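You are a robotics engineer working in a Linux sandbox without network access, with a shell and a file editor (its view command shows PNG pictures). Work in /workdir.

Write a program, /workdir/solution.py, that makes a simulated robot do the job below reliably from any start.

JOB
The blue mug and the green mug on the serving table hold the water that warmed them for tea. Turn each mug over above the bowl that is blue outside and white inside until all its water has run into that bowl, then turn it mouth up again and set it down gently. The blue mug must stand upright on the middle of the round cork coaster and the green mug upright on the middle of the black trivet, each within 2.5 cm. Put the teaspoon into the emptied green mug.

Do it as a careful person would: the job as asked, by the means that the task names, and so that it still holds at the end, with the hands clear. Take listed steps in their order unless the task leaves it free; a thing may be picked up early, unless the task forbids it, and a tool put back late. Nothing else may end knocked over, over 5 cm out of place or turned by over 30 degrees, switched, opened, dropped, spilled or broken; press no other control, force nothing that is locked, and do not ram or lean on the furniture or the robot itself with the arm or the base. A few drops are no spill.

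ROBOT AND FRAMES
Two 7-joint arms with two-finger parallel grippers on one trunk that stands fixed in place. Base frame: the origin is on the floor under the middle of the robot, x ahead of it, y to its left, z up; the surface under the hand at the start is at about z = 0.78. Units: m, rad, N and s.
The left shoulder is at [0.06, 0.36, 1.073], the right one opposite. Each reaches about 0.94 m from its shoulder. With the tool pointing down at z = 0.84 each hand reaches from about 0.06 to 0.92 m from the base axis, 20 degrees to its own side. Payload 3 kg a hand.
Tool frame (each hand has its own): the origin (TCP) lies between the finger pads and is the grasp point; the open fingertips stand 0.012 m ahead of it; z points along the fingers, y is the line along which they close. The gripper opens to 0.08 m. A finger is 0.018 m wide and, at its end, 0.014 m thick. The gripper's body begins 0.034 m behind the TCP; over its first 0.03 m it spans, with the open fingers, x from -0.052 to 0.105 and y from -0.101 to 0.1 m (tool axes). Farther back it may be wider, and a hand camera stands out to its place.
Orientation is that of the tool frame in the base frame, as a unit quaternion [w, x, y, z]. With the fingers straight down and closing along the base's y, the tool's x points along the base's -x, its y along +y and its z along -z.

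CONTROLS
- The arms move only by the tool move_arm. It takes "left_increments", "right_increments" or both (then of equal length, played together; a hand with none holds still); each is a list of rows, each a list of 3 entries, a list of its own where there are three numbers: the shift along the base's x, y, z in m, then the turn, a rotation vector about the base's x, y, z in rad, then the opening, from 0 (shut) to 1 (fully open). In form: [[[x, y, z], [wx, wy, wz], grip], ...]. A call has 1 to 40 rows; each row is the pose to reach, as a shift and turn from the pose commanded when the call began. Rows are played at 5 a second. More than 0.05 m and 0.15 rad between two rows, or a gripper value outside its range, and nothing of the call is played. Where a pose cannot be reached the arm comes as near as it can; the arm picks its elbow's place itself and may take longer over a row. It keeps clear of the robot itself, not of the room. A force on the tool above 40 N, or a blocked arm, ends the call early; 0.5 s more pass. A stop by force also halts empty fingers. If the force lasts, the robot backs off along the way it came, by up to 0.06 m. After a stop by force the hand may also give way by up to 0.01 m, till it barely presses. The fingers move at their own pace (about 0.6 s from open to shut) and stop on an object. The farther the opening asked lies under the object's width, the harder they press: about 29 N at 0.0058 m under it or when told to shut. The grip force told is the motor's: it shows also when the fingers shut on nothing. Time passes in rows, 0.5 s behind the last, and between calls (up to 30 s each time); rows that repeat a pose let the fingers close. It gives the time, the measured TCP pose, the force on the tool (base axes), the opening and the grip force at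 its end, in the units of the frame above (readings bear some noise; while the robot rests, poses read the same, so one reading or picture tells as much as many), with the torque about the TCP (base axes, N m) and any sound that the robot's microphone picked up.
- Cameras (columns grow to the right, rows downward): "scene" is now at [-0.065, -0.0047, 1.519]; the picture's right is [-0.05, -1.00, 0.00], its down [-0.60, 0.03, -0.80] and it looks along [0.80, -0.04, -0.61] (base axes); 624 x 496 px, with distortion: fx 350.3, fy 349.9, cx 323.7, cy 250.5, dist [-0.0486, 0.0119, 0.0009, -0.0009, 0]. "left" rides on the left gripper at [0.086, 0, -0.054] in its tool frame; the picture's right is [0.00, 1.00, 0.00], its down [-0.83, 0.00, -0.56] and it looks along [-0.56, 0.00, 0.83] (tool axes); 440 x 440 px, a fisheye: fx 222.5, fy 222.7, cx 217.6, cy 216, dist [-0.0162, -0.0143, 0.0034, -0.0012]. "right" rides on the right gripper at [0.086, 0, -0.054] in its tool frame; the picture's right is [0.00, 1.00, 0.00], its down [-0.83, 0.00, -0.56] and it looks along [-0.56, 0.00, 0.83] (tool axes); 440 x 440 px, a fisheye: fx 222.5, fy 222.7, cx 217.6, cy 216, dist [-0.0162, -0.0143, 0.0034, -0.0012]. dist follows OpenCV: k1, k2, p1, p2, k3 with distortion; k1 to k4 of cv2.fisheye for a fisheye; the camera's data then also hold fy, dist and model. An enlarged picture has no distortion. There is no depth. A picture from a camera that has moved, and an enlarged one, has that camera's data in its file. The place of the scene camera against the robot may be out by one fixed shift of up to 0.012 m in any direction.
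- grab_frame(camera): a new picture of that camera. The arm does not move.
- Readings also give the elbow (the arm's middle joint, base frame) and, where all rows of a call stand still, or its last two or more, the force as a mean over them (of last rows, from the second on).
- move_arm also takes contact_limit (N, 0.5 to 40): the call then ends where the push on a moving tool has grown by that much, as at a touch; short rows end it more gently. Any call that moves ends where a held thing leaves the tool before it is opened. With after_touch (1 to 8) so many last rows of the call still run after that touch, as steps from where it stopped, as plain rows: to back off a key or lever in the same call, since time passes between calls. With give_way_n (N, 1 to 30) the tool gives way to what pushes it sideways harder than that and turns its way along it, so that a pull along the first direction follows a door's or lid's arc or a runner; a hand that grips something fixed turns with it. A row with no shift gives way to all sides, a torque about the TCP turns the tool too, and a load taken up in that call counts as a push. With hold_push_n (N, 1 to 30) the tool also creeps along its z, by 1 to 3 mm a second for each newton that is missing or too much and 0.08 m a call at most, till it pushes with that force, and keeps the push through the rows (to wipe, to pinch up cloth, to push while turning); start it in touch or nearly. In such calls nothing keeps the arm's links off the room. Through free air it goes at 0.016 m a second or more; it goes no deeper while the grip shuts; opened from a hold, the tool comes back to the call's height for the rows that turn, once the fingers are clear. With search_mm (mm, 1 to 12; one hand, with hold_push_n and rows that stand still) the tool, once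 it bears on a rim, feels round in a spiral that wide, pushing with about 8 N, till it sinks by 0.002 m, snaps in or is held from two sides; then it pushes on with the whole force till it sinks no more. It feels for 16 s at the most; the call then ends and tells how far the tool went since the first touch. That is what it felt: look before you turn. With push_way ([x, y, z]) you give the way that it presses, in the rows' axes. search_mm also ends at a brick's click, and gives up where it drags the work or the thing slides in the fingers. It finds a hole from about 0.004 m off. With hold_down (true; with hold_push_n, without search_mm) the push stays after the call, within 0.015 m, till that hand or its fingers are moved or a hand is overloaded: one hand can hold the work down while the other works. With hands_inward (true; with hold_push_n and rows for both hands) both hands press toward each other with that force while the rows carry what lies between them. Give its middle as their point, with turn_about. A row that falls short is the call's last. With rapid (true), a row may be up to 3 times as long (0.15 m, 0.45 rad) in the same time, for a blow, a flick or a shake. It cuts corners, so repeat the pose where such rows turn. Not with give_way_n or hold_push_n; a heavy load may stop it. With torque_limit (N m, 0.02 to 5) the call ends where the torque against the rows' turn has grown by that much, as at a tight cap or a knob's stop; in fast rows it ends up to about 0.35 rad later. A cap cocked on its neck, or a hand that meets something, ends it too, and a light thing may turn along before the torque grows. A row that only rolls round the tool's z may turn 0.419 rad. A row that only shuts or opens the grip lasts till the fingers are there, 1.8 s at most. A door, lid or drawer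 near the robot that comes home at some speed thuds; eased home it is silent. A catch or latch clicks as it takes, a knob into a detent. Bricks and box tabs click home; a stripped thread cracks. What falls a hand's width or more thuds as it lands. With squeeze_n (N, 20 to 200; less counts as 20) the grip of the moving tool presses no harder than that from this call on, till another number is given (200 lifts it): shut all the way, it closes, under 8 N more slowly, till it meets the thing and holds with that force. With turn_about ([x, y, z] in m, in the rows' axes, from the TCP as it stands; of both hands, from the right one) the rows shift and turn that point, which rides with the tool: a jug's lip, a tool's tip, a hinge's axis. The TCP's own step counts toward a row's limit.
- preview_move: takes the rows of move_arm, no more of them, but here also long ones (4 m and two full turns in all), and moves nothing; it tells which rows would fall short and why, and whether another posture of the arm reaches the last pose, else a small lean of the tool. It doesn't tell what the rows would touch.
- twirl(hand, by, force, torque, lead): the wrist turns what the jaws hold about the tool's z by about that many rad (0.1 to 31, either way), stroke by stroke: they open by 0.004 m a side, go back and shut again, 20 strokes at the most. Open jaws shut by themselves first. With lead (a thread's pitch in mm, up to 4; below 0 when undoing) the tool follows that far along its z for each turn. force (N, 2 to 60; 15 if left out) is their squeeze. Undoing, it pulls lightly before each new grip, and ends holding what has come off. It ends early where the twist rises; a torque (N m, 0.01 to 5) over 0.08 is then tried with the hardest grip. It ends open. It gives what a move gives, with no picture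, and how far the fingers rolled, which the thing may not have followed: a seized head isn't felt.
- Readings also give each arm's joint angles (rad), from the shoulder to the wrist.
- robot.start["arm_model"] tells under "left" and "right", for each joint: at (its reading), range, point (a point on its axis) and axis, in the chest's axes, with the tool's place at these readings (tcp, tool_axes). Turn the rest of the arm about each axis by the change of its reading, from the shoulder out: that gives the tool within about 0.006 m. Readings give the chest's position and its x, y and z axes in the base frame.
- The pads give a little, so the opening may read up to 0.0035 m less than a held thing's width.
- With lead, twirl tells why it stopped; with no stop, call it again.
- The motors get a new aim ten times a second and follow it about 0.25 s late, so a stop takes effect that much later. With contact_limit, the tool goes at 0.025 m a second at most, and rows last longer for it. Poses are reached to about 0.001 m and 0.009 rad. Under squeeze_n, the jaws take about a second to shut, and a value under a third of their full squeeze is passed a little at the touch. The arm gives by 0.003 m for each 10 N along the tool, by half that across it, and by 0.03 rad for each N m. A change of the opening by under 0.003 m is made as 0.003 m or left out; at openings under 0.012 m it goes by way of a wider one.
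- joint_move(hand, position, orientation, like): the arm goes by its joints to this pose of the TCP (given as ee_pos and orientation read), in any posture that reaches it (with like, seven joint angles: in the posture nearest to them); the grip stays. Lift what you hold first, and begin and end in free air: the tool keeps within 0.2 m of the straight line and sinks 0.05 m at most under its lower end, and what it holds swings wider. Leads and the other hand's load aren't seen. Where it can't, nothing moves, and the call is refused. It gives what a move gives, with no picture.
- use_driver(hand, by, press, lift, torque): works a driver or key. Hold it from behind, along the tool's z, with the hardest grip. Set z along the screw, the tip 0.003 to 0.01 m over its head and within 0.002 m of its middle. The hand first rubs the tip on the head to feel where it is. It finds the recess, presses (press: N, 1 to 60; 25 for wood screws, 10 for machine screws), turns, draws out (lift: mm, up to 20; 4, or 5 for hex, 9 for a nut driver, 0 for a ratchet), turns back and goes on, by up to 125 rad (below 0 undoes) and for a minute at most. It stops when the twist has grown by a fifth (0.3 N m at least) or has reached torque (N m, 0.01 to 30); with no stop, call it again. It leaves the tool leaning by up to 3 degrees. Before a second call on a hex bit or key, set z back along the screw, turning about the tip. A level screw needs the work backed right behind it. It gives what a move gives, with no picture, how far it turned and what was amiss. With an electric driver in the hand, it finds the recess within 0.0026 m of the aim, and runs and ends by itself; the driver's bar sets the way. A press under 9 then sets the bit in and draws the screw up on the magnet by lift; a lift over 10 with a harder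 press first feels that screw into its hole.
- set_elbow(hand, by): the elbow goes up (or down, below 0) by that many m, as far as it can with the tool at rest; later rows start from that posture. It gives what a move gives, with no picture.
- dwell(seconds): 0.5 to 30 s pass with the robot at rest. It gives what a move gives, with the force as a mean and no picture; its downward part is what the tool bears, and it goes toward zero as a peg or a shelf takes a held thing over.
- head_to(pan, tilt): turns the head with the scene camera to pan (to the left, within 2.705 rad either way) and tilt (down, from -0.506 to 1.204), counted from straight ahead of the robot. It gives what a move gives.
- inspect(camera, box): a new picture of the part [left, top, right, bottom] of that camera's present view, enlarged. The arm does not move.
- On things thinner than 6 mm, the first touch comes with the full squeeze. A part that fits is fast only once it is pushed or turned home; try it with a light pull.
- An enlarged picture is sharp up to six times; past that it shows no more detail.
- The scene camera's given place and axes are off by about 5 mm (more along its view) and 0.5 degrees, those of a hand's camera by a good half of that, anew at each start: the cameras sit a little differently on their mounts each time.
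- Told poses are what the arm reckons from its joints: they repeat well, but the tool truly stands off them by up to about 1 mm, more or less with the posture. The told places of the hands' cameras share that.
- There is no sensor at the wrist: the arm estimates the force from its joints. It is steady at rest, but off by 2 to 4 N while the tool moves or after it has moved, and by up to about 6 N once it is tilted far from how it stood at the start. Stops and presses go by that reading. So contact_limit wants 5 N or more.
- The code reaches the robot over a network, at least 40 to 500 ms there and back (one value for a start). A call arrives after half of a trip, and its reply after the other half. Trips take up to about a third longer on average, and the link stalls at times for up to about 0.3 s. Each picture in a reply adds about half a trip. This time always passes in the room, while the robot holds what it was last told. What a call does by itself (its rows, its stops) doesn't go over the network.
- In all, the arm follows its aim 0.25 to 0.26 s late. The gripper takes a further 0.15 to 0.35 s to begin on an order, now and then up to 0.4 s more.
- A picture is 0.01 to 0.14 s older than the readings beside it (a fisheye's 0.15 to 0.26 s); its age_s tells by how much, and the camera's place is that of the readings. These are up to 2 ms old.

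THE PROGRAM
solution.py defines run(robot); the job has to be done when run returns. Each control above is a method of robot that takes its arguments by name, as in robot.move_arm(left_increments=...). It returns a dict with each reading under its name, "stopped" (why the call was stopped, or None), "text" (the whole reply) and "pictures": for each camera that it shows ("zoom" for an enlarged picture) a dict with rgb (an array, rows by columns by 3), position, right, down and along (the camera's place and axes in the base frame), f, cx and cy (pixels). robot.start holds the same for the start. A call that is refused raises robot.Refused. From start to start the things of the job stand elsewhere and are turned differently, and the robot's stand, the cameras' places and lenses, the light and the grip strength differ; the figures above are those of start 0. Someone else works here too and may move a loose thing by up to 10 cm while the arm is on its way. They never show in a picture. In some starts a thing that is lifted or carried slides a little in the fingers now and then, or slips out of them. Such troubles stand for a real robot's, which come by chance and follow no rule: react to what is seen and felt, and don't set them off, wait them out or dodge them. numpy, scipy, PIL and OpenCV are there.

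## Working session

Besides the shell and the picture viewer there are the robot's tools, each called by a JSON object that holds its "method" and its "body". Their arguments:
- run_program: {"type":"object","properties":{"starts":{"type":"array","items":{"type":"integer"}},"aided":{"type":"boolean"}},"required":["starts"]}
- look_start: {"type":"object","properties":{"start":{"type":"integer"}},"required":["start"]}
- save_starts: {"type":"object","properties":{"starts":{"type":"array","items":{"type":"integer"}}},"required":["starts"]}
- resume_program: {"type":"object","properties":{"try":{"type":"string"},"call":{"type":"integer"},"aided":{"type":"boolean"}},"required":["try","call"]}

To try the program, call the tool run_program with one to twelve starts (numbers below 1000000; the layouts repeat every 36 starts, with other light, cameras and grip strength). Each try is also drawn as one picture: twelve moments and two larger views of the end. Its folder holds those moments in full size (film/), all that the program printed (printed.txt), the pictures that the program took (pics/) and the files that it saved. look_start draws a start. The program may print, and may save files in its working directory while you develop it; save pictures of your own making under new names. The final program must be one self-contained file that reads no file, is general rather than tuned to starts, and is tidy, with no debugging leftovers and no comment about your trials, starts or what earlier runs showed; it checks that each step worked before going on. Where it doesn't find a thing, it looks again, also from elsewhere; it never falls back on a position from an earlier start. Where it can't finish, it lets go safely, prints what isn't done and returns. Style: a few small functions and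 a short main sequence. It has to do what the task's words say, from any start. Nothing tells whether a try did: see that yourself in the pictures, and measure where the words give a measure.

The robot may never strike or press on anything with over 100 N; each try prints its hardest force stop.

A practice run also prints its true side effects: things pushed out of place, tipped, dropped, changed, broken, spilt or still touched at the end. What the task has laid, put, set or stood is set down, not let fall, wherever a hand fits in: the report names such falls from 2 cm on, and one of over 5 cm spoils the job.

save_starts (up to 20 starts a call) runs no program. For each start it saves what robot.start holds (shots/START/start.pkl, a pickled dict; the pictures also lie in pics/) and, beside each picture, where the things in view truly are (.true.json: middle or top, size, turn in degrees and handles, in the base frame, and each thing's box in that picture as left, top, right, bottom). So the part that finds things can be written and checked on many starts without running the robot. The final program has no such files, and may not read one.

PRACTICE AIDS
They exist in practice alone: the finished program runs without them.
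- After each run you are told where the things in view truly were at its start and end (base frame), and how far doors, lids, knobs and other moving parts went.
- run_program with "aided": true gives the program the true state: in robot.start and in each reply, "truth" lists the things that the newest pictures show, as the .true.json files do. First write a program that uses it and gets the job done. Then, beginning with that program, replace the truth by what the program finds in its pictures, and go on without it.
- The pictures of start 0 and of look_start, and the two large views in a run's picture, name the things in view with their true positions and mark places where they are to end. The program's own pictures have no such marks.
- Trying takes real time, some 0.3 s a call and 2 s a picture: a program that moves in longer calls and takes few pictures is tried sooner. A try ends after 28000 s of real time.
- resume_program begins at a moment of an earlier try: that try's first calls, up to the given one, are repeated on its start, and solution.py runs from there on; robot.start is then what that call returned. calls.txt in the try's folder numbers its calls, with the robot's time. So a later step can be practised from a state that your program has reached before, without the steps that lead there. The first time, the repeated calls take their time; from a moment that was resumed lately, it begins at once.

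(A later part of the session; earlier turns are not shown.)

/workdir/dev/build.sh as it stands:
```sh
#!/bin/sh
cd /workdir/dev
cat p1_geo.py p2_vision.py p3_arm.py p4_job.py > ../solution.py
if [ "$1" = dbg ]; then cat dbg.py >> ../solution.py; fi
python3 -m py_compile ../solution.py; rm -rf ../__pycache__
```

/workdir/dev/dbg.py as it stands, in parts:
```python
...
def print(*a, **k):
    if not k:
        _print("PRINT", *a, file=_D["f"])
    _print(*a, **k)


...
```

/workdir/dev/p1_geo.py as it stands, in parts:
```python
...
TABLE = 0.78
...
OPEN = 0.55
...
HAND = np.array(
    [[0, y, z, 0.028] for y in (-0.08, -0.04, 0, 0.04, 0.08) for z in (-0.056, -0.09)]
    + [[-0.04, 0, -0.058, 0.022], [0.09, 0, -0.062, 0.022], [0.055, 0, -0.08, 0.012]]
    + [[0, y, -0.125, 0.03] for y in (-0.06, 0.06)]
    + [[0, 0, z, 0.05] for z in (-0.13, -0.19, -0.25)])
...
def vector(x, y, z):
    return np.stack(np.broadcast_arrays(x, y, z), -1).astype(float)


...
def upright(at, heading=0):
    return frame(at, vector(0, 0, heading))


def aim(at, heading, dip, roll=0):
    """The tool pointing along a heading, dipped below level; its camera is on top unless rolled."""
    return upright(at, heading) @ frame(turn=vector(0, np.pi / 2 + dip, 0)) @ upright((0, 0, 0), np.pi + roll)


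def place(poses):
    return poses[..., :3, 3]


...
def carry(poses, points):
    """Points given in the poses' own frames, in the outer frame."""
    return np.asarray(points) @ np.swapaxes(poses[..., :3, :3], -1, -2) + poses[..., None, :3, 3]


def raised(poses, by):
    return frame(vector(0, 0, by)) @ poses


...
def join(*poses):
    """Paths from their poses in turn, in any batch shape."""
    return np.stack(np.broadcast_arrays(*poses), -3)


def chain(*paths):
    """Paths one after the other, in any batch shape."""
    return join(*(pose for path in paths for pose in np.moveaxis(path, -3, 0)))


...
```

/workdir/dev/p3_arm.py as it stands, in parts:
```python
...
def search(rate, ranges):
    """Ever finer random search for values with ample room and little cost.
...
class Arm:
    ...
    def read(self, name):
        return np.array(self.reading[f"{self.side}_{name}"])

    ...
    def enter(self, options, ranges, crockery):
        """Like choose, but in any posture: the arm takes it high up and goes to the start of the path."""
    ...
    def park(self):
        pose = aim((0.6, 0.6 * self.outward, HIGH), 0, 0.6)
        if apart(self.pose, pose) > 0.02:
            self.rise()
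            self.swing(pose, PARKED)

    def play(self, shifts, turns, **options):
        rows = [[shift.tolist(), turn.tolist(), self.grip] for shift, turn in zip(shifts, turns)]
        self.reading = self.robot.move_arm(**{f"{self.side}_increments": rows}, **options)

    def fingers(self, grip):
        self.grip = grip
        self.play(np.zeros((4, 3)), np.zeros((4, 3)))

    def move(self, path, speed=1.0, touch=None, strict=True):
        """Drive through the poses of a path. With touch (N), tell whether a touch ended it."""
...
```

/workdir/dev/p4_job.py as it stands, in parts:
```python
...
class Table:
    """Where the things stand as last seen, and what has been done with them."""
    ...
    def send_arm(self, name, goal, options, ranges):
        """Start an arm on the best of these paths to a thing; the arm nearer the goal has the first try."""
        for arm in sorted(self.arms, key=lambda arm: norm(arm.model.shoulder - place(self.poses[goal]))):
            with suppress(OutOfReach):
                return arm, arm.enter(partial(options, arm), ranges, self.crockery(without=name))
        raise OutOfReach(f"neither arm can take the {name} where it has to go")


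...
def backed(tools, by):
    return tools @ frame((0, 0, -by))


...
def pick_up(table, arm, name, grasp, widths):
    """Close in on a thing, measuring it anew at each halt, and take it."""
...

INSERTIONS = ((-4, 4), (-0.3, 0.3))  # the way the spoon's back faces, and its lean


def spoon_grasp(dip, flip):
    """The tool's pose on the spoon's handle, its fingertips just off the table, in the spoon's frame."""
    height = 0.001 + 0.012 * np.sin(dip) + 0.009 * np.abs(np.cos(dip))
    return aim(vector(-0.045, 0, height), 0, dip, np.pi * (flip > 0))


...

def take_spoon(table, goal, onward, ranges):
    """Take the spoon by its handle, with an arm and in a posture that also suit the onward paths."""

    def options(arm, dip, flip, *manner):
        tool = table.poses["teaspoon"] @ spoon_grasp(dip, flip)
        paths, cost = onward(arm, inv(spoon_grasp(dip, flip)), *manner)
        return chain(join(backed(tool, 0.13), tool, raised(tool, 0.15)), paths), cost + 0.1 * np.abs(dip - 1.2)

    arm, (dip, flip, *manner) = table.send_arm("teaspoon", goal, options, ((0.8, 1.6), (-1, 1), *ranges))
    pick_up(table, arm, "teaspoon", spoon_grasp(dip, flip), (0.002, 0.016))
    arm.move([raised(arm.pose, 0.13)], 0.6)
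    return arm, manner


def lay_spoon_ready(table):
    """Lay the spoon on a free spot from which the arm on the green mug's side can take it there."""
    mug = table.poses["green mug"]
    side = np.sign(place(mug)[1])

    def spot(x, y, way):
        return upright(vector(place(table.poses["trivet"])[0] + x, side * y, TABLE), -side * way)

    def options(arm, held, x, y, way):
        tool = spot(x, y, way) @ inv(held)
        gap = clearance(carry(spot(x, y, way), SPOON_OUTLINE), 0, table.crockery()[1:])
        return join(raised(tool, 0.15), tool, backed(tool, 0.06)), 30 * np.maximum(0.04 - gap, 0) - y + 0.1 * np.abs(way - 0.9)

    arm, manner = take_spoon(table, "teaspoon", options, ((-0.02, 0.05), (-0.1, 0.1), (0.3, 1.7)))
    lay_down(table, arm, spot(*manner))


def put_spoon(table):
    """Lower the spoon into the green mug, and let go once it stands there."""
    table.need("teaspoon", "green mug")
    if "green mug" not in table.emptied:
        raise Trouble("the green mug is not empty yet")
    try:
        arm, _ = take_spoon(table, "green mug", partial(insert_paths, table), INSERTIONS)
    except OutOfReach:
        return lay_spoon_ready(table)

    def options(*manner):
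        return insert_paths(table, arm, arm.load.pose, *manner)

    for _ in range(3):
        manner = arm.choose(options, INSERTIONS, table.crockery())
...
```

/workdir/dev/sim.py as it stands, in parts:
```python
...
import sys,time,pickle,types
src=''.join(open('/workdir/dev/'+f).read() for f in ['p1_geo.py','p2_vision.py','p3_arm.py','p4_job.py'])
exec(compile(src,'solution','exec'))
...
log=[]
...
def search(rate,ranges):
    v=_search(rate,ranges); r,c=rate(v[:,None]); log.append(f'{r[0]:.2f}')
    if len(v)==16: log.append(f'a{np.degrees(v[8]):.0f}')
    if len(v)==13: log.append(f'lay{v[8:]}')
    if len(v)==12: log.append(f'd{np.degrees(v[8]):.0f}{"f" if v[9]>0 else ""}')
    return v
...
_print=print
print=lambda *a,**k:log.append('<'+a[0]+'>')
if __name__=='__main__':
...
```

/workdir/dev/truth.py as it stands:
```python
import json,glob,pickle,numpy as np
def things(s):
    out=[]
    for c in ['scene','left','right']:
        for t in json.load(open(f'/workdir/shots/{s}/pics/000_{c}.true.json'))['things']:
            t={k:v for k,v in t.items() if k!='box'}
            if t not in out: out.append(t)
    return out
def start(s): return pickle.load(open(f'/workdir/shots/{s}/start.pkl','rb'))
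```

View /tmp/a.png

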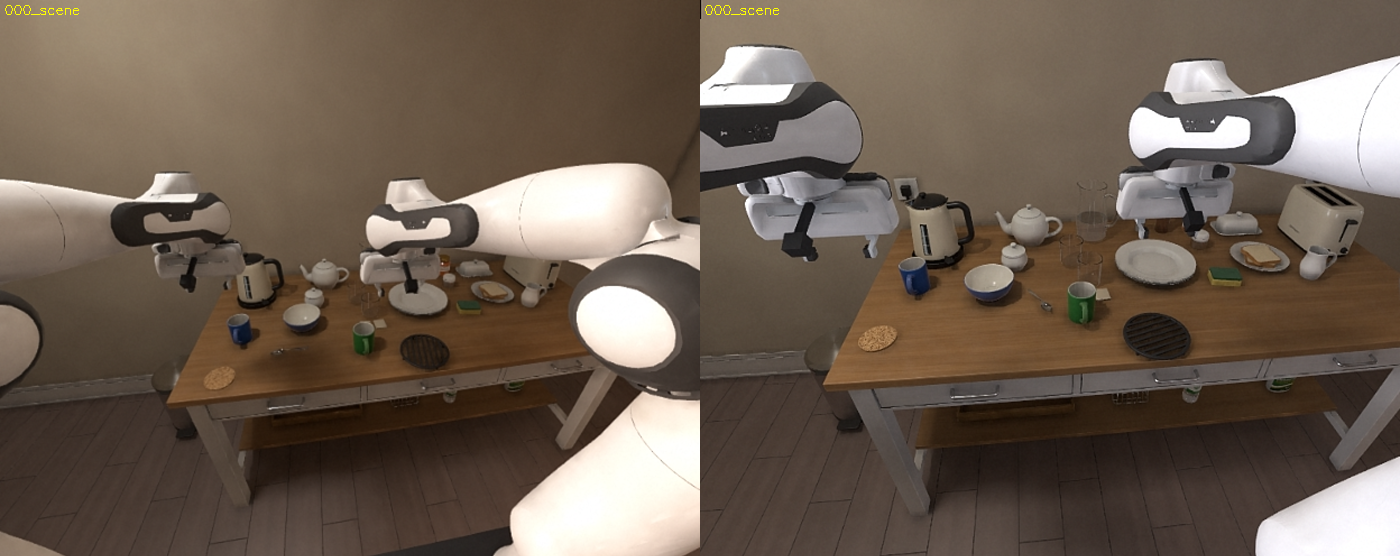

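```bash
cd /workdir/dev; cat > ed.py <<'E'
class Ed:
    def __init__(s,f): s.f='/workdir/dev/'+f; s.p=open(s.f).read()
    def rep(s,a,b):
        assert s.p.count(a)==1,(s.p.count(a),a)
        s.p=s.p.replace(a,b); return s
    def between(s,a,b,new):
        i=s.p.index(a); j=s.p.index(b,i) if b else len(s.p); s.p=s.p[:i]+new+s.p[j:]; return s
    def save(s): open(s.f,'w').write(s.p)
E
python3 - <<'E'
from ed import Ed
e=Ed('p4_job.py')
e.rep("def spoon_grasp(dip, flip):","def spoon_grasp(along, dip, flip):").rep("vector(-0.045, 0, height)","vector(along, 0, height)")
e.between("def take_spoon(","def lay_spoon_ready",'''def take_spoon(table, goal, grasps, onward, ranges):
    """Take the spoon by its handle, with an arm and in a posture that also suit the onward paths."""

    def options(arm, along, dip, flip, *manner):
        grasp = spoon_grasp(along, dip, flip)
        tool = table.poses["teaspoon"] @ grasp
        paths, cost = onward(arm, inv(grasp), *manner)
        beyond = np.maximum(carry(tool, HAND[:10, :3])[..., 0].max(-1) - 0.82, 0)
        path = join(backed(tool, 0.13), tool, raised(tool, 0.15))
        return chain(path, paths), cost + 0.15 * np.abs(np.cos(dip)) + along + 4 * beyond

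    arm, values = table.send_arm("teaspoon", goal, options, (*grasps, (-1, 1), *ranges))
    pick_up(table, arm, "teaspoon", spoon_grasp(*values[:3]), (0.002, 0.016))
    arm.move([raised(arm.pose, 0.13)], 0.6)
    return arm, values[3:]


''')
e.rep('''    arm, manner = take_spoon(table, "teaspoon", options, ((-0.02, 0.05), (-0.1, 0.1), (0.3, 1.7)))
''','''    arm, manner = take_spoon(table, "teaspoon", ANY_GRASPS, options, ((-0.02, 0.05), (-0.1, 0.1), (0.3, 1.7)))
''')
e.rep('take_spoon(table, "green mug", partial','take_spoon(table, "green mug", END_GRASPS, partial')
e.rep("INSERTIONS = (",'''END_GRASPS = ((-0.048, -0.042), (0.8, 1.7))  # where along the spoon, and the tool's dip toward the scoop
ANY_GRASPS = ((-0.045, 0.012), (0.8, 2.3))
INSERTIONS = (''')
e.save()
e=Ed('sim.py'); e.rep("len(v)==13: log.append(f'lay","len(v)==14: log.append(f'lay").rep("""len(v)==12: log.append(f'd{np.degrees(v[8]):.0f}{"f" if v[9]>0""","""len(v)==13: log.append(f'd{np.degrees(v[9]):.0f}{"f" if v[10]>0""").rep("log.append('<'+a[0]+'>')","log.append('<'+a[0][-30:]+'>')").save()
E
export OMP_NUM_THREADS=1 OPENBLAS_NUM_THREADS=1; (python3 sim.py 0 15 21  > o1 2>&1 & python3 sim.py 24 5 18 > o2 2>&1; wait); cat o1 o2
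```

```text
0 L 0.34 a36 0.33 0.35 R 0.35 a34 0.35 0.35 R 0.34 d71 0.35 <Done.> min 0.33 rows 497 36s
15 L 0.33 a35 0.35 0.36 R 0.24 a35 0.22 0.31 R x L x L 0.36 lay[-0.04  1.51  0.82 -0.02  0.09  0.45] R 0.28 d79f 0.29 <Done.> min 0.21 rows 644 53s
21 L 0.33 a35 0.33 0.33 R 0.19 a34 0.21 0.34 R x L x L 0.24 lay[ 0.01  2.14  0.51 -0.01  0.04  0.9 ] R 0.29 d79f 0.29 <Done.> min 0.21 rows 618 45s
24 L 0.26 a36 0.32 0.35 R 0.23 a31 0.22 0.28 R x L x R 0.25 lay[ 0.01  2.22  0.66 -0.02  0.1   1.6 ] R 0.28 d79f 0.29 <Done.> min 0.22 rows 639 44s
5 L 0.22 a35 0.35 0.31 R 0.25 a29 0.33 0.35 R 0.12 d46 0.33 <Done.> min 0.24 rows 521 38s
18 L 0.16 a35 0.36 0.35 R 0.23 a28 0.30 0.35 R 0.14 d88 0.14 <Done.> min 0.32 rows 498 35s
```

```bash
cd /workdir; sh dev/build.sh dbg
```

```text
(no output)
```

{"method": "run_program", "body": {"starts": [1,2,3,24], "aided": true}}

```text
start 1: the program ran to its end; ended at 399 s after 179 calls; force stops 0; side effects: none; picture: runs/012_start1/film.png
truly, at the start (base frame, m): mug middle [0.739, 0.273, 0.827], turned 180.0 degrees; slop bowl middle [0.856, 0.029, 0.814], turned 68.0 degrees; coaster top [0.664, 0.141, 0.786], turned -94.0 degrees; mug middle [0.599, -0.187, 0.827], turned 180.0 degrees; trivet top [0.659, -0.545, 0.798], turned -101.0 degrees; teaspoon middle [0.656, -0.102, 0.787], turned -170.0 degrees; coaster middle [0.664, 0.141, 0.783], turned -94.0 degrees
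truly, at the end (base frame, m): mug middle [0.643, 0.146, 0.833], turned 170.0 degrees; slop bowl middle [0.856, 0.029, 0.814], turned 68.0 degrees; coaster top [0.664, 0.141, 0.786], turned -94.0 degrees; mug middle [0.638, -0.536, 0.845], turned 155.0 degrees; trivet top [0.659, -0.545, 0.798], turned -101.0 degrees; teaspoon middle [0.656, -0.102, 0.787], turned -170.0 degrees; trivet middle [0.659, -0.545, 0.789], turned -101.0 degrees; sponge middle [0.875, -0.7, 0.796]
truly, parts that move: left serving table drawer slides from 0 (shut) to 340 (open) mm: 0 at the start, 0 to 0 on the way, 0 at the end; kettle switch turns from 0 (shut) to 14 (open) degrees: 0 at the start, 0 to 0 on the way, 0 at the end; kettle lid turns from 0 (shut) to 82 (open) degrees: -0 at the start, -0 to -0 on the way, -0 at the end; middle serving table drawer slides from 0 (shut) to 340 (open) mm: 0 at the start, 0 to 0 on the way, 0 at the end
Trying to put the teaspoon into the green mug: the teaspoon is not where the hand was going.
Trying to put the teaspoon into the green mug: the teaspoon is not where the hand was going.
Trying to put the teaspoon into the green mug: the teaspoon is not where the hand was going.
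Trying to put the teaspoon into the green mug: the teaspoon is not where the hand was going.
Trying to put the teaspoon into the green mug: the teaspoon is not where the hand was going.
Trying to put the teaspoon into the green mug: the teaspoon is not where the hand was going.
Not done: put the teaspoon into the green mug.

start 2: the program ran to its end; ended at 392 s after 167 calls; force stops 0; side effects: none; picture: runs/012_start2/film.png
truly, at the start (base frame, m): mug middle [0.788, 0.176, 0.827], turned 180.0 degrees; slop bowl middle [0.901, -0.116, 0.814], turned -92.0 degrees; coaster top [0.66, 0.198, 0.786], turned 176.0 degrees; mug middle [0.665, -0.276, 0.827], turned 180.0 degrees; trivet top [0.676, -0.521, 0.798], turned -176.0 degrees; teaspoon middle [0.649, -0.152, 0.787], turned -100.0 degrees; coaster middle [0.66, 0.198, 0.783], turned 176.0 degrees
truly, at the end (base frame, m): mug middle [0.645, 0.197, 0.833], turned -178.0 degrees; slop bowl middle [0.901, -0.116, 0.814], turned -92.0 degrees; coaster top [0.66, 0.198, 0.786], turned 176.0 degrees; mug middle [0.661, -0.513, 0.845], turned 158.0 degrees; trivet top [0.676, -0.521, 0.798], turned -176.0 degrees; teaspoon middle [0.649, -0.152, 0.787], turned -100.0 degrees; trivet middle [0.676, -0.521, 0.789], turned -176.0 degrees; sponge middle [0.925, -0.7, 0.796]
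truly, parts that move: left serving table drawer slides from 0 (shut) to 340 (open) mm: 0 at the start, 0 to 0 on the way, 0 at the end; kettle switch turns from 0 (shut) to 14 (open) degrees: 0 at the start, 0 to 0 on the way, 0 at the end; kettle lid turns from 0 (shut) to 82 (open) degrees: -0 at the start, -0 to -0 on the way, -0 at the end; middle serving table drawer slides from 0 (shut) to 340 (open) mm: 0 at the start, 0 to 0 on the way, 0 at the end
Trying to put the teaspoon into the green mug: the teaspoon is not where the hand was going.
Trying to put the teaspoon into the green mug: the teaspoon is not where the hand was going.
Trying to put the teaspoon into the green mug: the teaspoon is not where the hand was going.
Trying to put the teaspoon into the green mug: the teaspoon is not where the hand was going.
Trying to put the teaspoon into the green mug: the teaspoon is not where the hand was going.
Trying to put the teaspoon into the green mug: the teaspoon is not where the hand was going.
Not done: put the teaspoon into the green mug.

start 3: the program ran to its end; ended at 647 s after 275 calls; force stops 0; side effects: mug tipped; mug broken; spilled 7 ml or g; mug was dropped, not set down; mug was dropped, not set down; something was spilt; picture: runs/012_start3/film.png
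truly, at the start (base frame, m): mug middle [0.865, 0.39, 0.827], turned 180.0 degrees; slop bowl middle [0.836, 0.076, 0.814], turned -72.0 degrees; coaster top [0.599, 0.319, 0.786], turned -106.0 degrees; mug middle [0.624, -0.284, 0.827], turned 180.0 degrees; trivet top [0.66, -0.457, 0.798], turned -109.0 degrees; teaspoon middle [0.587, 0.001, 0.787], turned 54.0 degrees; coaster middle [0.599, 0.319, 0.783], turned -106.0 degrees
truly, at the end (base frame, m): mug middle [-12.089, -7.5, -59.981], turned -16.0 degrees; slop bowl middle [0.837, 0.077, 0.814], turned -74.0 degrees; coaster top [0.599, 0.319, 0.786], turned -106.0 degrees; mug middle [0.852, 0.064, 0.844], turned -36.0 degrees; trivet top [0.66, -0.457, 0.798], turned -109.0 degrees; teaspoon middle [0.587, 0.001, 0.787], turned 54.0 degrees; trivet middle [0.66, -0.457, 0.789], turned -109.0 degrees; sponge middle [0.875, -0.65, 0.796]; coaster middle [0.599, 0.319, 0.783], turned -106.0 degrees
truly, parts that move: kettle switch turns from 0 (shut) to 14 (open) degrees: 0 at the start, 0 to 0 on the way, 0 at the end; kettle lid turns from 0 (shut) to 82 (open) degrees: -0 at the start, -0 to -0 on the way, -0 at the end; left serving table drawer slides from 0 (shut) to 340 (open) mm: 0 at the start, 0 to 0 on the way, 0 at the end; middle serving table drawer slides from 0 (shut) to 340 (open) mm: 0 at the start, 0 to 0 on the way, 0 at the end
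Trying to empty the blue mug and stand it on the coaster: the blue mug has slipped out of the fingers.
Trying to empty the blue mug and stand it on the coaster: the blue mug is not where it was.
Trying to empty the blue mug and stand it on the coaster: the blue mug is not where it was.
Trying to empty the blue mug and stand it on the coaster: the blue mug is nowhere to be seen.
Trying to empty the blue mug and stand it on the coaster: the blue mug is nowhere to be seen.
Trying to empty the blue mug and stand it on the coaster: the blue mug is nowhere to be seen.
Trying to empty the green mug and stand it on the trivet: the green mug has slipped out of the fingers.
Trying to empty the green mug and stand it on the trivet: the mug's handle does not show.
Trying to empty the green mug and stand it on the trivet: the green mug is not where the hand was going.
Trying to empty the green mug and stand it on the trivet: neither arm can take the green mug where it has to go.
Trying to empty the green mug and stand it on the trivet: neither arm can take the green mug where it has to go.
Trying to empty the green mug and stand it on the trivet: neither arm can take the green mug where it has to go.
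Trying to put the teaspoon into the green mug: the green mug is not empty yet.
Trying to put the teaspoon into the green mug: the green mug is not empty yet.
Trying to put the teaspoon into the green mug: the green mug is not empty yet.
Trying to put the teaspoon into the green mug: the green mug is not empty yet.
Trying to put the teaspoon into the green mug: the green mug is not empty yet.
Trying to put the teaspoon into the green mug: the green mug is not empty yet.
Not done: empty the blue mug and stand it on the coaster; empty the green mug and stand it on the trivet; put the teaspoon into the green mug.

start 24: the program ran to its end; ended at 601 s after 265 calls; force stops 0; side effects: mug tipped; spilled 38 ml or g; mug is still touched; something was spilt; picture: runs/012_start24/film.png
truly, at the start (base frame, m): mug middle [0.956, 0.342, 0.827], turned 180.0 degrees; slop bowl middle [0.917, 0.108, 0.814], turned -179.0 degrees; coaster top [0.749, 0.406, 0.786], turned -19.0 degrees; mug middle [0.775, -0.156, 0.827], turned 180.0 degrees; trivet top [0.68, -0.346, 0.798], turned 107.0 degrees; teaspoon middle [0.875, -0.038, 0.787], turned -154.0 degrees; trivet middle [0.68, -0.346, 0.789], turned 107.0 degrees
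truly, at the end (base frame, m): mug middle [0.732, 0.4, 0.833], turned -160.0 degrees; slop bowl middle [0.917, 0.108, 0.814], turned -180.0 degrees; coaster top [0.749, 0.406, 0.786], turned -19.0 degrees; mug middle [0.6, -0.572, 1.041], turned -100.0 degrees; trivet top [0.68, -0.346, 0.798], turned 107.0 degrees; teaspoon middle [0.875, -0.038, 0.787], turned -154.0 degrees; coaster middle [0.749, 0.406, 0.783], turned -19.0 degrees; trivet middle [0.68, -0.346, 0.789], turned 107.0 degrees; sponge middle [0.925, -0.65, 0.796]
truly, parts that move: kettle switch turns from 0 (shut) to 14 (open) degrees: 0 at the start, 0 to 0 on the way, 0 at the end; kettle lid turns from 0 (shut) to 82 (open) degrees: -0 at the start, -0 to -0 on the way, -0 at the end; left serving table drawer slides from 0 (shut) to 340 (open) mm: 0 at the start, 0 to 0 on the way, 0 at the end; middle serving table drawer slides from 0 (shut) to 340 (open) mm: 0 at the start, 0 to 0 on the way, 0 at the end
Trying to empty the blue mug and stand it on the coaster: the coaster is nowhere to be seen.
Trying to empty the blue mug and stand it on the coaster: the coaster is nowhere to be seen.
Trying to empty the blue mug and stand it on the coaster: the coaster is nowhere to be seen.
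Trying to empty the blue mug and stand it on the coaster: the coaster is nowhere to be seen.
Trying to empty the blue mug and stand it on the coaster: the coaster is nowhere to be seen.
Trying to empty the green mug and stand it on the trivet: the green mug has slipped out of the fingers.
Trying to empty the green mug and stand it on the trivet: the mug's handle does not show.
Trying to empty the green mug and stand it on the trivet: the green mug is nowhere to be seen.
Trying to empty the green mug and stand it on the trivet: the green mug is nowhere to be seen.
Trying to empty the green mug and stand it on the trivet: the green mug is nowhere to be seen.
Trying to empty the green mug and stand it on the trivet: the green mug is nowhere to be seen.
Trying to put the teaspoon into the green mug: the green mug is nowhere to be seen.
Trying to put the teaspoon into the green mug: the green mug is nowhere to be seen.
Trying to put the teaspoon into the green mug: the green mug is nowhere to be seen.
Trying to put the teaspoon into the green mug: the green mug is nowhere to be seen.
Trying to put the teaspoon into the green mug: the green mug is nowhere to be seen.
Trying to put the teaspoon into the green mug: the green mug is nowhere to be seen.
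Not done: empty the blue mug and stand it on the coaster; empty the green mug and stand it on the trivet; put the teaspoon into the green mug.
```

```bash
cd /workdir; cat > dev/sh.py <<'E'
import sys,re
# usage: sh.py run from to  (compact log)
L=open(f'/workdir/runs/{sys.argv[1]}/dbg.txt').read().split('\n'); a,b=int(sys.argv[2]),int(sys.argv[3]); n=0
for l in L:
    m=re.search(r'#(\d+)',l)
    if m: n=int(m.group(1))
    if a<=n<=b:
        if len(sys.argv)<5: l=re.sub(r'\] \[[^\]]*\] F',r'] F',l)
        print(re.sub(r' +',' ',l)[:210])
E
python3 dev/sh.py 012_start3 8 45; echo; grep -n "held\|PRINT\|STOP" runs/012_start3/dbg.txt | cut -c1-200 | sed -n 8,22p
```

```text
 #8 29s joint l 0 [0.7 0.367 1.08 ] F [-1.6 -1.9 -2.1] op 0.08 0.2 
 #9 31s move_ l 7 [0.765 0.368 0.969] F [-1.3 -3.3 -0.9] op 0.044 0.0 
 #10 find blue mug 0.93 [0.886 0.388 0.78 ] h 0 err [ 2.5 -1.9 -47. ] yaw 180.0 tilt 0 z [0.78, 0.875]
 look blue mug off 21.5 heading -0.4
 #11 34s move_ l 8 [0.781 0.389 0.876] F [ 0.3 -2.4 0.1] op 0.044 0.1 
 #12 find blue mug 0.98 [0.887 0.386 0.78 ] h 0 err [ 3.7 -3.6 -47. ] yaw 180.0 tilt 0 z [0.78, 0.875]
 look blue mug off 2.0 heading -0.7
 #13 36s move_ l 5 [0.818 0.387 0.853] F [-1.5 -2.8 -1.9] op 0.044 0.1 
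 #14 find blue mug 0.92 [0.886 0.387 0.78 ] h 0 err [ 2.7 -3.1 -47. ] yaw 180.0 tilt 0 z [0.78, 0.875]
 look blue mug off 1.1 heading -0.7
 #15 38s move_ l 5 [0.823 0.388 0.847] F [-1.4 -3.2 -2.6] op 0.044 0.0 
 #16 40s move_ l 4 [0.823 0.388 0.847] F [-1.1 -1.7 -2. ] op 0.0136 30.2 
 #17 42s move_ l 5 [0.822 0.388 0.867] F [-0.3 -1.3 -4.3] op 0.0138 30.3 
 #18 held blue mug [-19.859 2.539 90.221] dip 34.8 tilt 0 h -1 err [ 2.9 -3.3 0.2] yaw 180.0 tilt 1 z [0.798, 0.896]
 #19 45s move_ l 9 [0.823 0.388 0.957] F [-0.4 -3.2 -5.2] op 0.0136 30.0 
 #20 held blue mug [-20.344 2.705 90.113] dip 34.5 tilt 0 h -1 err [ 3.2 -3.6 0.8] yaw 179.0 tilt 1 z [0.887, 0.985]
 #21 50s move_ l 16 [0.768 0.099 0.952] F [-0.8 -2.1 -5.9] op 0.0136 30.2 
 plan room 0.35 cost -0.23 [-0.775 0.945 -0.454 1.064 2.755 0.588 2.664 0. ]
 #22 54s joint l 0 [0.768 0.099 0.952] F [ 1. -2.3 -5.4] op 0.0136 30.1 
 #23 56s joint l 0 [0.767 0.099 0.952] F [-1.9 -1.8 -5.2] op 0.0132 30.2 
 #24 57s joint l 0 [0.768 0.098 0.952] F [-1.2 -2.3 -5.7] op 0.0132 29.9 
 #25 61s move_ l 15 [0.766 0.093 0.959] F [-1.9 -2.1 -6.7] op 0.0132 30.0 
 #26 held blue mug [-47.003 3.151 79.529] dip 16.6 tilt 24 h 23 err [ 4.4 0.4 -7.2] yaw -158.0 tilt 23 z [0.862, 1.001]
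 #26 find bowl 0.46 [0.837 0.071 0.78 ] h 0 err [ 0.7 -5.3 -34. ] yaw -72.0 tilt 0 z [0.78, 0.848]
 look bowl off 14.7 heading 0.0
 #27 64s move_ l 9 [0.77 0.069 0.952] F [-0.7 -1.7 -6.2] op 0.0132 30.1 
 plan room 0.43 cost -0.26 [-0.01 0.523 -0.272 1.43 3.049 -0.253 2.396 0. ]
 #28 72s move_ l 15 [0.784 0.008 0.964] F [-1.8 -3.4 -4.2] op 0.0136 29.5 
 #29 held blue mug [-50.807 2.751 77.155] dip 13.8 tilt 24 h 13 err [ 4.4 -0.8 -1.1] yaw -168.0 tilt 25 z [0.878, 1.007]
 #29 find bowl 0.53 [0.834 0.08 0.78 ] h 0 err [ -1.9 3.8 -34. ] yaw -72.0 tilt 0 z [0.78, 0.848]
 look bowl off 9.4 heading 0.0
 #30 77s move_ l 23 [0.786 0.034 0.958] F [-1.1 -1.6 -5.9] op 0.0136 29.8 
 #31 80s move_ l 23 [0.786 0.05 0.958] F [-1.2 -2.2 -4. ] op 0.0 23.8 STOP stopped in row 7 (left hand): the held thing left the tool; the commanded pose is now the measured one 
 #32 85s move_ l 21 [0.779 0.029 0.953] F [-1.1 -2.8 -5.6] op 0.0 23.5 
PRINT Trying to empty the blue mug and stand it on the coaster: the blue mug has slipped out of the fingers.
 #33 87s move_ l 4 [0.779 0.028 0.952] F [-0.5 -2.3 -4.3] op 0.044 0.1 
 #34 89s move_ l 7 [0.722 0.018 0.968] F [-0.7 -2.9 -6.1] op 0.044 0.1 
 #35 91s move_ l 6 [0.7 0.018 1.08 ] F [-1.8 -2.7 -5.3] op 0.044 0.1 
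 #36 95s joint l 0 [0.6 0.6 1.08] F [-0.7 -2.5 -3.2] op 0.044 0.1 
 #41 find coaster 0.86 [0.597 0.298 0.78 ] h 0 err [ -1.8 -20.8 -3. ] yaw -106.0 tilt 0 z [0.78, 0.786]
 #41 find coaster 0.74 [0.597 0.298 0.78 ] h 0 err [ -1.8 -20.6 -3. ] yaw -106.0 tilt 0 z [0.78, 0.786]
 #41 find trivet 0.41 [1.09 0.28 0.78] h 0 err [429.8 736.5 -9. ] yaw -109.0 tilt 0 z [0.78, 0.798]
 #41 find trivet 0.39 [1.09 0.279 0.78 ] h 0 err [429.6 736.4 -9. ] yaw -109.0 tilt 0 z [0.78, 0.798]
 #41 find trivet 0.81 [ 0.646 -0.468 0.78 ] h 0 err [-14.5 -10.8 -9. ] yaw -109.0 tilt 0 z [0.78, 0.798]
 #41 find bowl 0.84 [0.833 0.056 0.78 ] h 0 err [ -2.7 -19.1 -34. ] yaw -73.0 tilt 0 z [0.78, 0.848]
 #41 find bowl 0.83 [0.833 0.056 0.78 ] h 0 err [ -2.8 -19. -34. ] yaw -73.0 tilt 0 z [0.78, 0.848]
 #41 find green mug 1.00 [ 0.642 -0.3 0.78 ] h 0 err [ -0.5 -16.1 -47. ] yaw 180.0 tilt 0 z [0.78, 0.875]
 #41 find green mug 1.00 [ 0.642 -0.3 0.78 ] h 0 err [ -0.3 -16.2 -47. ] yaw 180.0 tilt 0 z [0.78, 0.875]
 #41 find teaspoon 0.80 [ 0.59 -0.014 0.78 ] h 52 err [ 3. -15. -7.] yaw 54.0 tilt 0 z [0.78, 0.794]
 #41 find teaspoon 0.84 [ 0.588 -0.016 0.78 ] h 52 err [ 1. -17. -7.] yaw 54.0 tilt 0 z [0.78, 0.794]
 #41 find teaspoon 0.37 [ 0.578 -0.028 0.78 ] h -140 err [ -9. -29. -7.] yaw 54.0 tilt 0 z [0.78, 0.794]
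 #42 108s joint l 0 [0.6 0.22 1.08] F [-1. -3.6 -3.8] op 0.044 0.1 
 #44 111s joint l 0 [0.6 0.601 1.079] F [-0.7 -3.4 -4.4] op 0.044 0.0 
 #44 find blue mug 0.44 [0.57 0.121 0.78 ] h 0 err [-72. 405.4 -47. ] yaw 180.0 tilt 0 z [0.78, 0.875]
SURVEY unseen set() ['blue mug 179', 'green mug 168']
 plan room 0.27 cost -0.22 [ 0.339 0.61 0.785 -0.435 1.059 3.011 0.868 2.53 0.007]
 #45 124s joint l 0 [0.456 0.123 1.079] F [-0.3 -2.1 -5.2] op 0.044 0.1 

101:PRINT Trying to empty the blue mug and stand it on the coaster: the blue mug is not where it was.
121:PRINT Trying to empty the blue mug and stand it on the coaster: the blue mug is nowhere to be seen.
140:PRINT Trying to empty the blue mug and stand it on the coaster: the blue mug is nowhere to be seen.
158:PRINT Trying to empty the blue mug and stand it on the coaster: the blue mug is nowhere to be seen.
191: #117 held green mug [-25.634  -1.083  89.064] dip 32.2 tilt 9 h 1 err [ 5.2  2.2 -3. ] yaw -180.0 tilt 10 z [0.784, 0.898]
193: #119 held green mug [-24.261  -2.083  89.448] dip 33.1 tilt 8 h 0 err [ 6.2  2.5 -2.5] yaw -180.0 tilt 10 z [0.875, 0.989]
199: #124 held green mug [-25.754  -0.334  89.029] dip 32.1 tilt 20 h -13 err [ 6.2 -0.2  0.6] yaw 166.0 tilt 20 z [0.883, 1.001]
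205: #127 held green mug [-24.935  -2.041  89.262] dip 32.6 tilt 19 h -10 err [ 6.4  2.2 -0.2] yaw 170.0 tilt 19 z [0.882, 1.004]
208:   #128 318s move_ r 24 [0.794 0.019 0.961] [ 0.13  0.87  0.59  1.44 -2.03  0.86 -2.76] F [ 1.3  0.3 -1.5] op 0.0 23.5 STOP stopped in row 24 (right hand): the held thing left the tool; the comman
210:PRINT Trying to empty the green mug and stand it on the trivet: the green mug has slipped out of the fingers.
237:PRINT Trying to empty the green mug and stand it on the trivet: the mug's handle does not show.
262:PRINT Trying to empty the green mug and stand it on the trivet: the green mug is not where the hand was going.
282:PRINT Trying to empty the green mug and stand it on the trivet: neither arm can take the green mug where it has to go.
300:PRINT Trying to empty the green mug and stand it on the trivet: neither arm can take the green mug where it has to go.
318:PRINT Trying to empty the green mug and stand it on the trivet: neither arm can take the green mug where it has to go.
```

```bash
cd /workdir; for r in 012_start24 012_start1 012_start2; do echo == $r; grep "held\|STOP" runs/$r/dbg.txt | sed 's/  */ /g' | cut -c1-170 | grep -v "changed by as"; done
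```

```text
== 012_start24
 #18 held blue mug [-24.501 1.725 88.991] dip 31.6 tilt 2 h 0 err [ 0.1 -1.3 -1.7] yaw -180.0 tilt 0 z [0.799, 0.895]
 #20 held blue mug [-24.474 1.246 88.998] dip 31.6 tilt 2 h 0 err [ 0.1 -2.1 -1.1] yaw -180.0 tilt 0 z [0.889, 0.985]
 #25 held blue mug [-25.801 1.09 88.623] dip 30.8 tilt 20 h 25 err [ 1.4 -0.7 -0.2] yaw -155.0 tilt 20 z [0.882, 1.004]
 #30 held blue mug [-25.66 3.748 88.664] dip 30.8 tilt 1 h 40 err [ 1.3 -1.2 -1. ] yaw -141.0 tilt 2 z [0.884, 0.984]
 #32 held blue mug [-24.614 3.736 88.96 ] dip 31.5 tilt 0 h 23 err [ 1. -1.8 -0.6] yaw -158.0 tilt 2 z [0.893, 0.993]
 #34 held blue mug [-25.365 3.889 88.749] dip 31.0 tilt 0 h 22 err [ 0.9 -1. -0.6] yaw -160.0 tilt 1 z [0.805, 0.904]
 #36 94s move_ l 17 [0.688 0.386 0.853] [-0.52 0.54 0.51 2.15 -2.49 0.68 -0.6 ] F [ 1.6 2.6 -2.2] op 0.0139 31.7 STOP stopped in row 8 (left hand): the force on the tool 
 #117 held green mug [-45.074 -0.018 79.971] dip 16.5 tilt 10 h -0 err [ 4.8 -0.3 -3.5] yaw -179.0 tilt 10 z [0.784, 0.897]
 #119 held green mug [-45.107 0.113 79.953] dip 16.5 tilt 10 h 0 err [ 5.9 -0.8 -4.5] yaw -179.0 tilt 10 z [0.874, 0.988]
 #122 held green mug [-45.69 0.476 79.621] dip 16.1 tilt 21 h 4 err [ 6.5 -0.4 0.5] yaw -174.0 tilt 21 z [0.883, 1.002]
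 #123 290s move_ r 22 [0.862 0.043 0.966] [ 0.18 1.09 0.51 1.03 -2.34 0.54 -2.67] F [ 3.4 -0.1 -2.6] op 0.0 25.0 STOP stopped in row 22 (right hand): the held thing left 
== 012_start1
 #18 held blue mug [-13.361 0.012 91.607] dip 39.5 tilt 1 h -1 err [-0.2 -0.1 1.3] yaw 179.0 tilt 0 z [0.8, 0.895]
 #20 held blue mug [-13.422 0.247 91.598] dip 39.5 tilt 1 h -1 err [-0.1 0.1 1.4] yaw 179.0 tilt 0 z [0.89, 0.985]
 #25 held blue mug [-13.656 -0.13 91.563] dip 39.3 tilt 18 h 16 err [-0.6 0.1 1.3] yaw -163.0 tilt 18 z [0.883, 1.001]
 #30 held blue mug [-13.68 0.256 91.56 ] dip 39.3 tilt 0 h 33 err [-0.8 0.4 0.5] yaw -147.0 tilt 1 z [0.883, 0.981]
 #33 held blue mug [-13.254 0.33 91.622] dip 39.6 tilt 1 h -10 err [0. 0.9 2.1] yaw 170.0 tilt 1 z [0.894, 0.991]
 #35 held blue mug [-14.186 0.995 91.483] dip 39.0 tilt 1 h -10 err [-0.7 0.4 0.2] yaw 170.0 tilt 2 z [0.802, 0.901]
 #37 83s move_ l 17 [0.6 0.154 0.855] [-0.8 0.8 1.1 2.32 -2.53 0.71 -1.08] F [ 1.7 -0.1 -3.1] op 0.0139 40.3 STOP stopped in row 9 (left hand): the force on the tool chan
 #57 held green mug [-13.891 0.562 91.522] dip 39.1 tilt 1 h 0 err [ 2.7 -0.8 1.5] yaw -179.0 tilt 0 z [0.799, 0.895]
 #59 held green mug [-13.399 0.7 91.595] dip 39.5 tilt 1 h 0 err [ 2.5 -1.7 1.9] yaw -179.0 tilt 1 z [0.889, 0.985]
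 #62 held green mug [-14.536 0.906 91.421] dip 38.7 tilt 19 h -14 err [ 2. -1.2 2.5] yaw 166.0 tilt 19 z [0.88, 0.999]
 #67 held green mug [-13.741 0.097 91.544] dip 39.2 tilt 1 h -31 err [ 1.8 -2.9 2. ] yaw 150.0 tilt 1 z [0.882, 0.98]
 #70 held green mug [-10.535 -0.41 91.968] dip 41.2 tilt 2 h -26 err [ 2.9 -3. 3.7] yaw 155.0 tilt 2 z [0.891, 0.991]
 #72 held green mug [-14.787 0.263 91.381] dip 38.6 tilt 3 h -26 err [ 2.4 -3. 0.1] yaw 155.0 tilt 4 z [0.811, 0.915]
 #74 168s move_ r 17 [ 0.601 -0.519 0.868] [-1.37 0.61 1.03 2.35 -2.55 0.62 -0.91] F [ 1. -2.2 -3.9] op 0.0139 40.0 STOP stopped in row 8 (right hand): the force on the t
== 012_start2
 #18 held blue mug [-30.581 0.048 86.656] dip 26.7 tilt 1 h -0 err [ 0.2 3.3 -0.6] yaw 178.0 tilt 0 z [0.799, 0.895]
 #20 held blue mug [-30.366 -0.402 86.731] dip 26.8 tilt 1 h -0 err [ 0.9 3.1 -1. ] yaw 179.0 tilt 1 z [0.889, 0.985]
 #23 held blue mug [-31.17 -0.367 86.445] dip 26.3 tilt 20 h -8 err [ 1. 2.5 -0.7] yaw 171.0 tilt 20 z [0.883, 1.002]
 #28 held blue mug [-31.453 0.375 86.343] dip 26.1 tilt 1 h 4 err [-0.1 2.6 -0.9] yaw -178.0 tilt 1 z [0.885, 0.981]
 #30 held blue mug [-31.189 -0.369 86.439] dip 26.3 tilt 0 h 3 err [ 0.1 3. -0.7] yaw -178.0 tilt 1 z [0.895, 0.993]
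 #32 held blue mug [-31.282 -0.113 86.405] dip 26.2 tilt 0 h 3 err [-0.1 2.8 -1.1] yaw -178.0 tilt 1 z [0.805, 0.902]
 #34 81s move_ l 17 [0.599 0.197 0.852] [-0.07 0.39 0.42 2.39 -2.57 0.84 -0.38] F [-0.3 0.5 -1.8] op 0.0139 39.9 STOP stopped in row 9 (left hand): the force on the tool 
 #54 held green mug [-13.597 -0.949 91.696] dip 39.9 tilt 2 h -1 err [-2.5 0.4 -1.4] yaw 179.0 tilt 0 z [0.799, 0.894]
 #56 held green mug [-13.328 -0.467 91.735] dip 40.1 tilt 2 h -1 err [-1.3 0.2 -1.3] yaw 179.0 tilt 0 z [0.89, 0.985]
 #61 held green mug [-14.438 -0.745 91.567] dip 39.4 tilt 19 h -14 err [-1.9 -0.2 -0.4] yaw 167.0 tilt 19 z [0.88, 1.004]
 #66 held green mug [-14.097 -1.078 91.62 ] dip 39.6 tilt 0 h -30 err [-1.2 0.2 -0.2] yaw 151.0 tilt 2 z [0.884, 0.982]
 #70 held green mug [-15.591 -1.094 91.378] dip 38.6 tilt 1 h -23 err [-1.7 0.6 -1.3] yaw 157.0 tilt 1 z [0.894, 0.991]
 #72 held green mug [-14.791 -0.851 91.511] dip 39.1 tilt 1 h -23 err [-1.9 0.8 -0.8] yaw 158.0 tilt 2 z [0.817, 0.917]
 #74 169s move_ r 17 [ 0.617 -0.496 0.867] [-1.37 0.68 1.06 2.31 -2.54 0.59 -1.01] F [ 0.3 -1.8 -2. ] op 0.0138 39.6 STOP stopped in row 9 (right hand): the force on the 
```

```bash
cd /workdir/dev; cat > e5.py <<'E'


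def run(robot):
    np.set_printoptions(precision=1, suppress=True, linewidth=220)
    T = Table(robot)
    for a in T.arms: a.park()
    mugs = sorted([t for t in robot.start["truth"] if t["name"] == "mug"], key=lambda t: -t["centre"][1])
    key = int(round(mugs[0]["centre"][0] * 1000))
    for arm, m, todo in zip(T.arms, mugs, PLAN[key]):
        try:
            trial(robot, T, arm, m, todo)
        except Exception as e:
            print("ENDED", e)
        arm.load = None; arm.grip = OPEN
        arm.play(np.zeros((4, 3)), np.zeros((4, 3)), squeeze_n=200)
        arm.park()


def trial(robot, T, arm, m, todo):
    def truth():
        r = robot.grab_frame(camera=arm.side)
        return min([t for t in r["truth"] if t["name"] == "mug"], key=lambda t: norm(np.array(t["centre"]) - place(arm.pose)))
    def pose(t):
        y = np.radians(t["yaw"]); return upright((t["centre"][0] - .018 * np.cos(y), t["centre"][1] - .018 * np.sin(y), TABLE), y + np.pi)
    def rel(): return carry(inv(arm.pose), [truth()["centre"]])[0] * 1e3
    def squeeze(n): arm.play(np.zeros((5, 3)), np.zeros((5, 3)), squeeze_n=n)
    mug = home = pose(m)
    G = lambda r, z, dip: aim((-r / 1e3, 0, z / 1e3), 0, np.radians(dip))
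    def rolled(g, k): return raised(g, 0.13) @ upright((0, 0, 0), k * arm.outward)
    def options(x):
        g0, g1 = mug @ G(62, 70, min(t[2] for t in todo)), mug @ G(62, 70, max(t[2] for t in todo))
        p = join(backed(g1, .12), g1, g0, raised(g0, .13), rolled(g0, 1.57))
        return np.broadcast_to(p, (len(x),) + p.shape) if np.ndim(x) else p, 0 * x
    arm.enter(lambda x: options(np.atleast_1d(x))if np.ndim(x) else options(x), ((0, 1),), np.array([[0, 0, 9, TABLE - .02]]))
    for r, z, dip, mode in todo:
        g = mug @ G(r, z, dip)
        arm.move([backed(g, 0.04), g], 0.7, strict=False)
        arm.grip = 0; squeeze(200); arm.fingers(0)
        want = carry(inv(G(r, z, dip)), [(-.018, 0, .0475)])[0] * 1e3
        arm.move([raised(g, 0.02)], 0.25, strict=False)
        if mode:
            arm.move([raised(g, 0.13), rolled(g, 1.57)], 0.6, strict=False)
        out = []
        for n in (200, 37, 33, 29, 26, 23, 20):
            if n < 200: squeeze(n)
            d = rel() - want
            out.append(f"{arm.read('gripper_force'):.0f}:{norm(d):.0f}")
            if norm(d) > (6 if mode else 4): break
        print(r, z, dip, "side" if mode else "up", "op", arm.read("opening"), " ".join(out), d)
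        squeeze(200)
        if arm.read("opening") < .002: return
        if mode:
            arm.move([raised(g, 0.13)], 0.7, strict=False)
        g = home @ G(r, z, dip)
        arm.move([raised(g, 0.02)], 0.7, strict=False); arm.move([g], 0.15, touch=15)
        arm.fingers(OPEN); arm.move([backed(arm.pose, 0.04)], 0.7, strict=False); t = truth(); mug = pose(t)
        if t["tilt"] > 5: return


A = [(52, 81), (58, 79), (63, 77), (67, 73), (70, 68), (71, 62), (72, 57), (71, 50)]
B = [(51, 77), (56, 75), (61, 73.5), (64, 70), (66, 67), (67, 61), (68, 56), (67, 50)]
PLAN = {739: ([(*v, 35, 0) for v in A], [(*v, 35, 0) for v in B]), 788: ([(*v, 35, 1) for v in A[::-1]], [(*v, 35, 1) for v in B[::-1]])}
E
cat p1_geo.py p2_vision.py p3_arm.py p4_job.py e5.py > ../solution.py; python3 -m py_compile ../solution.py
```

```text
(no output)
```

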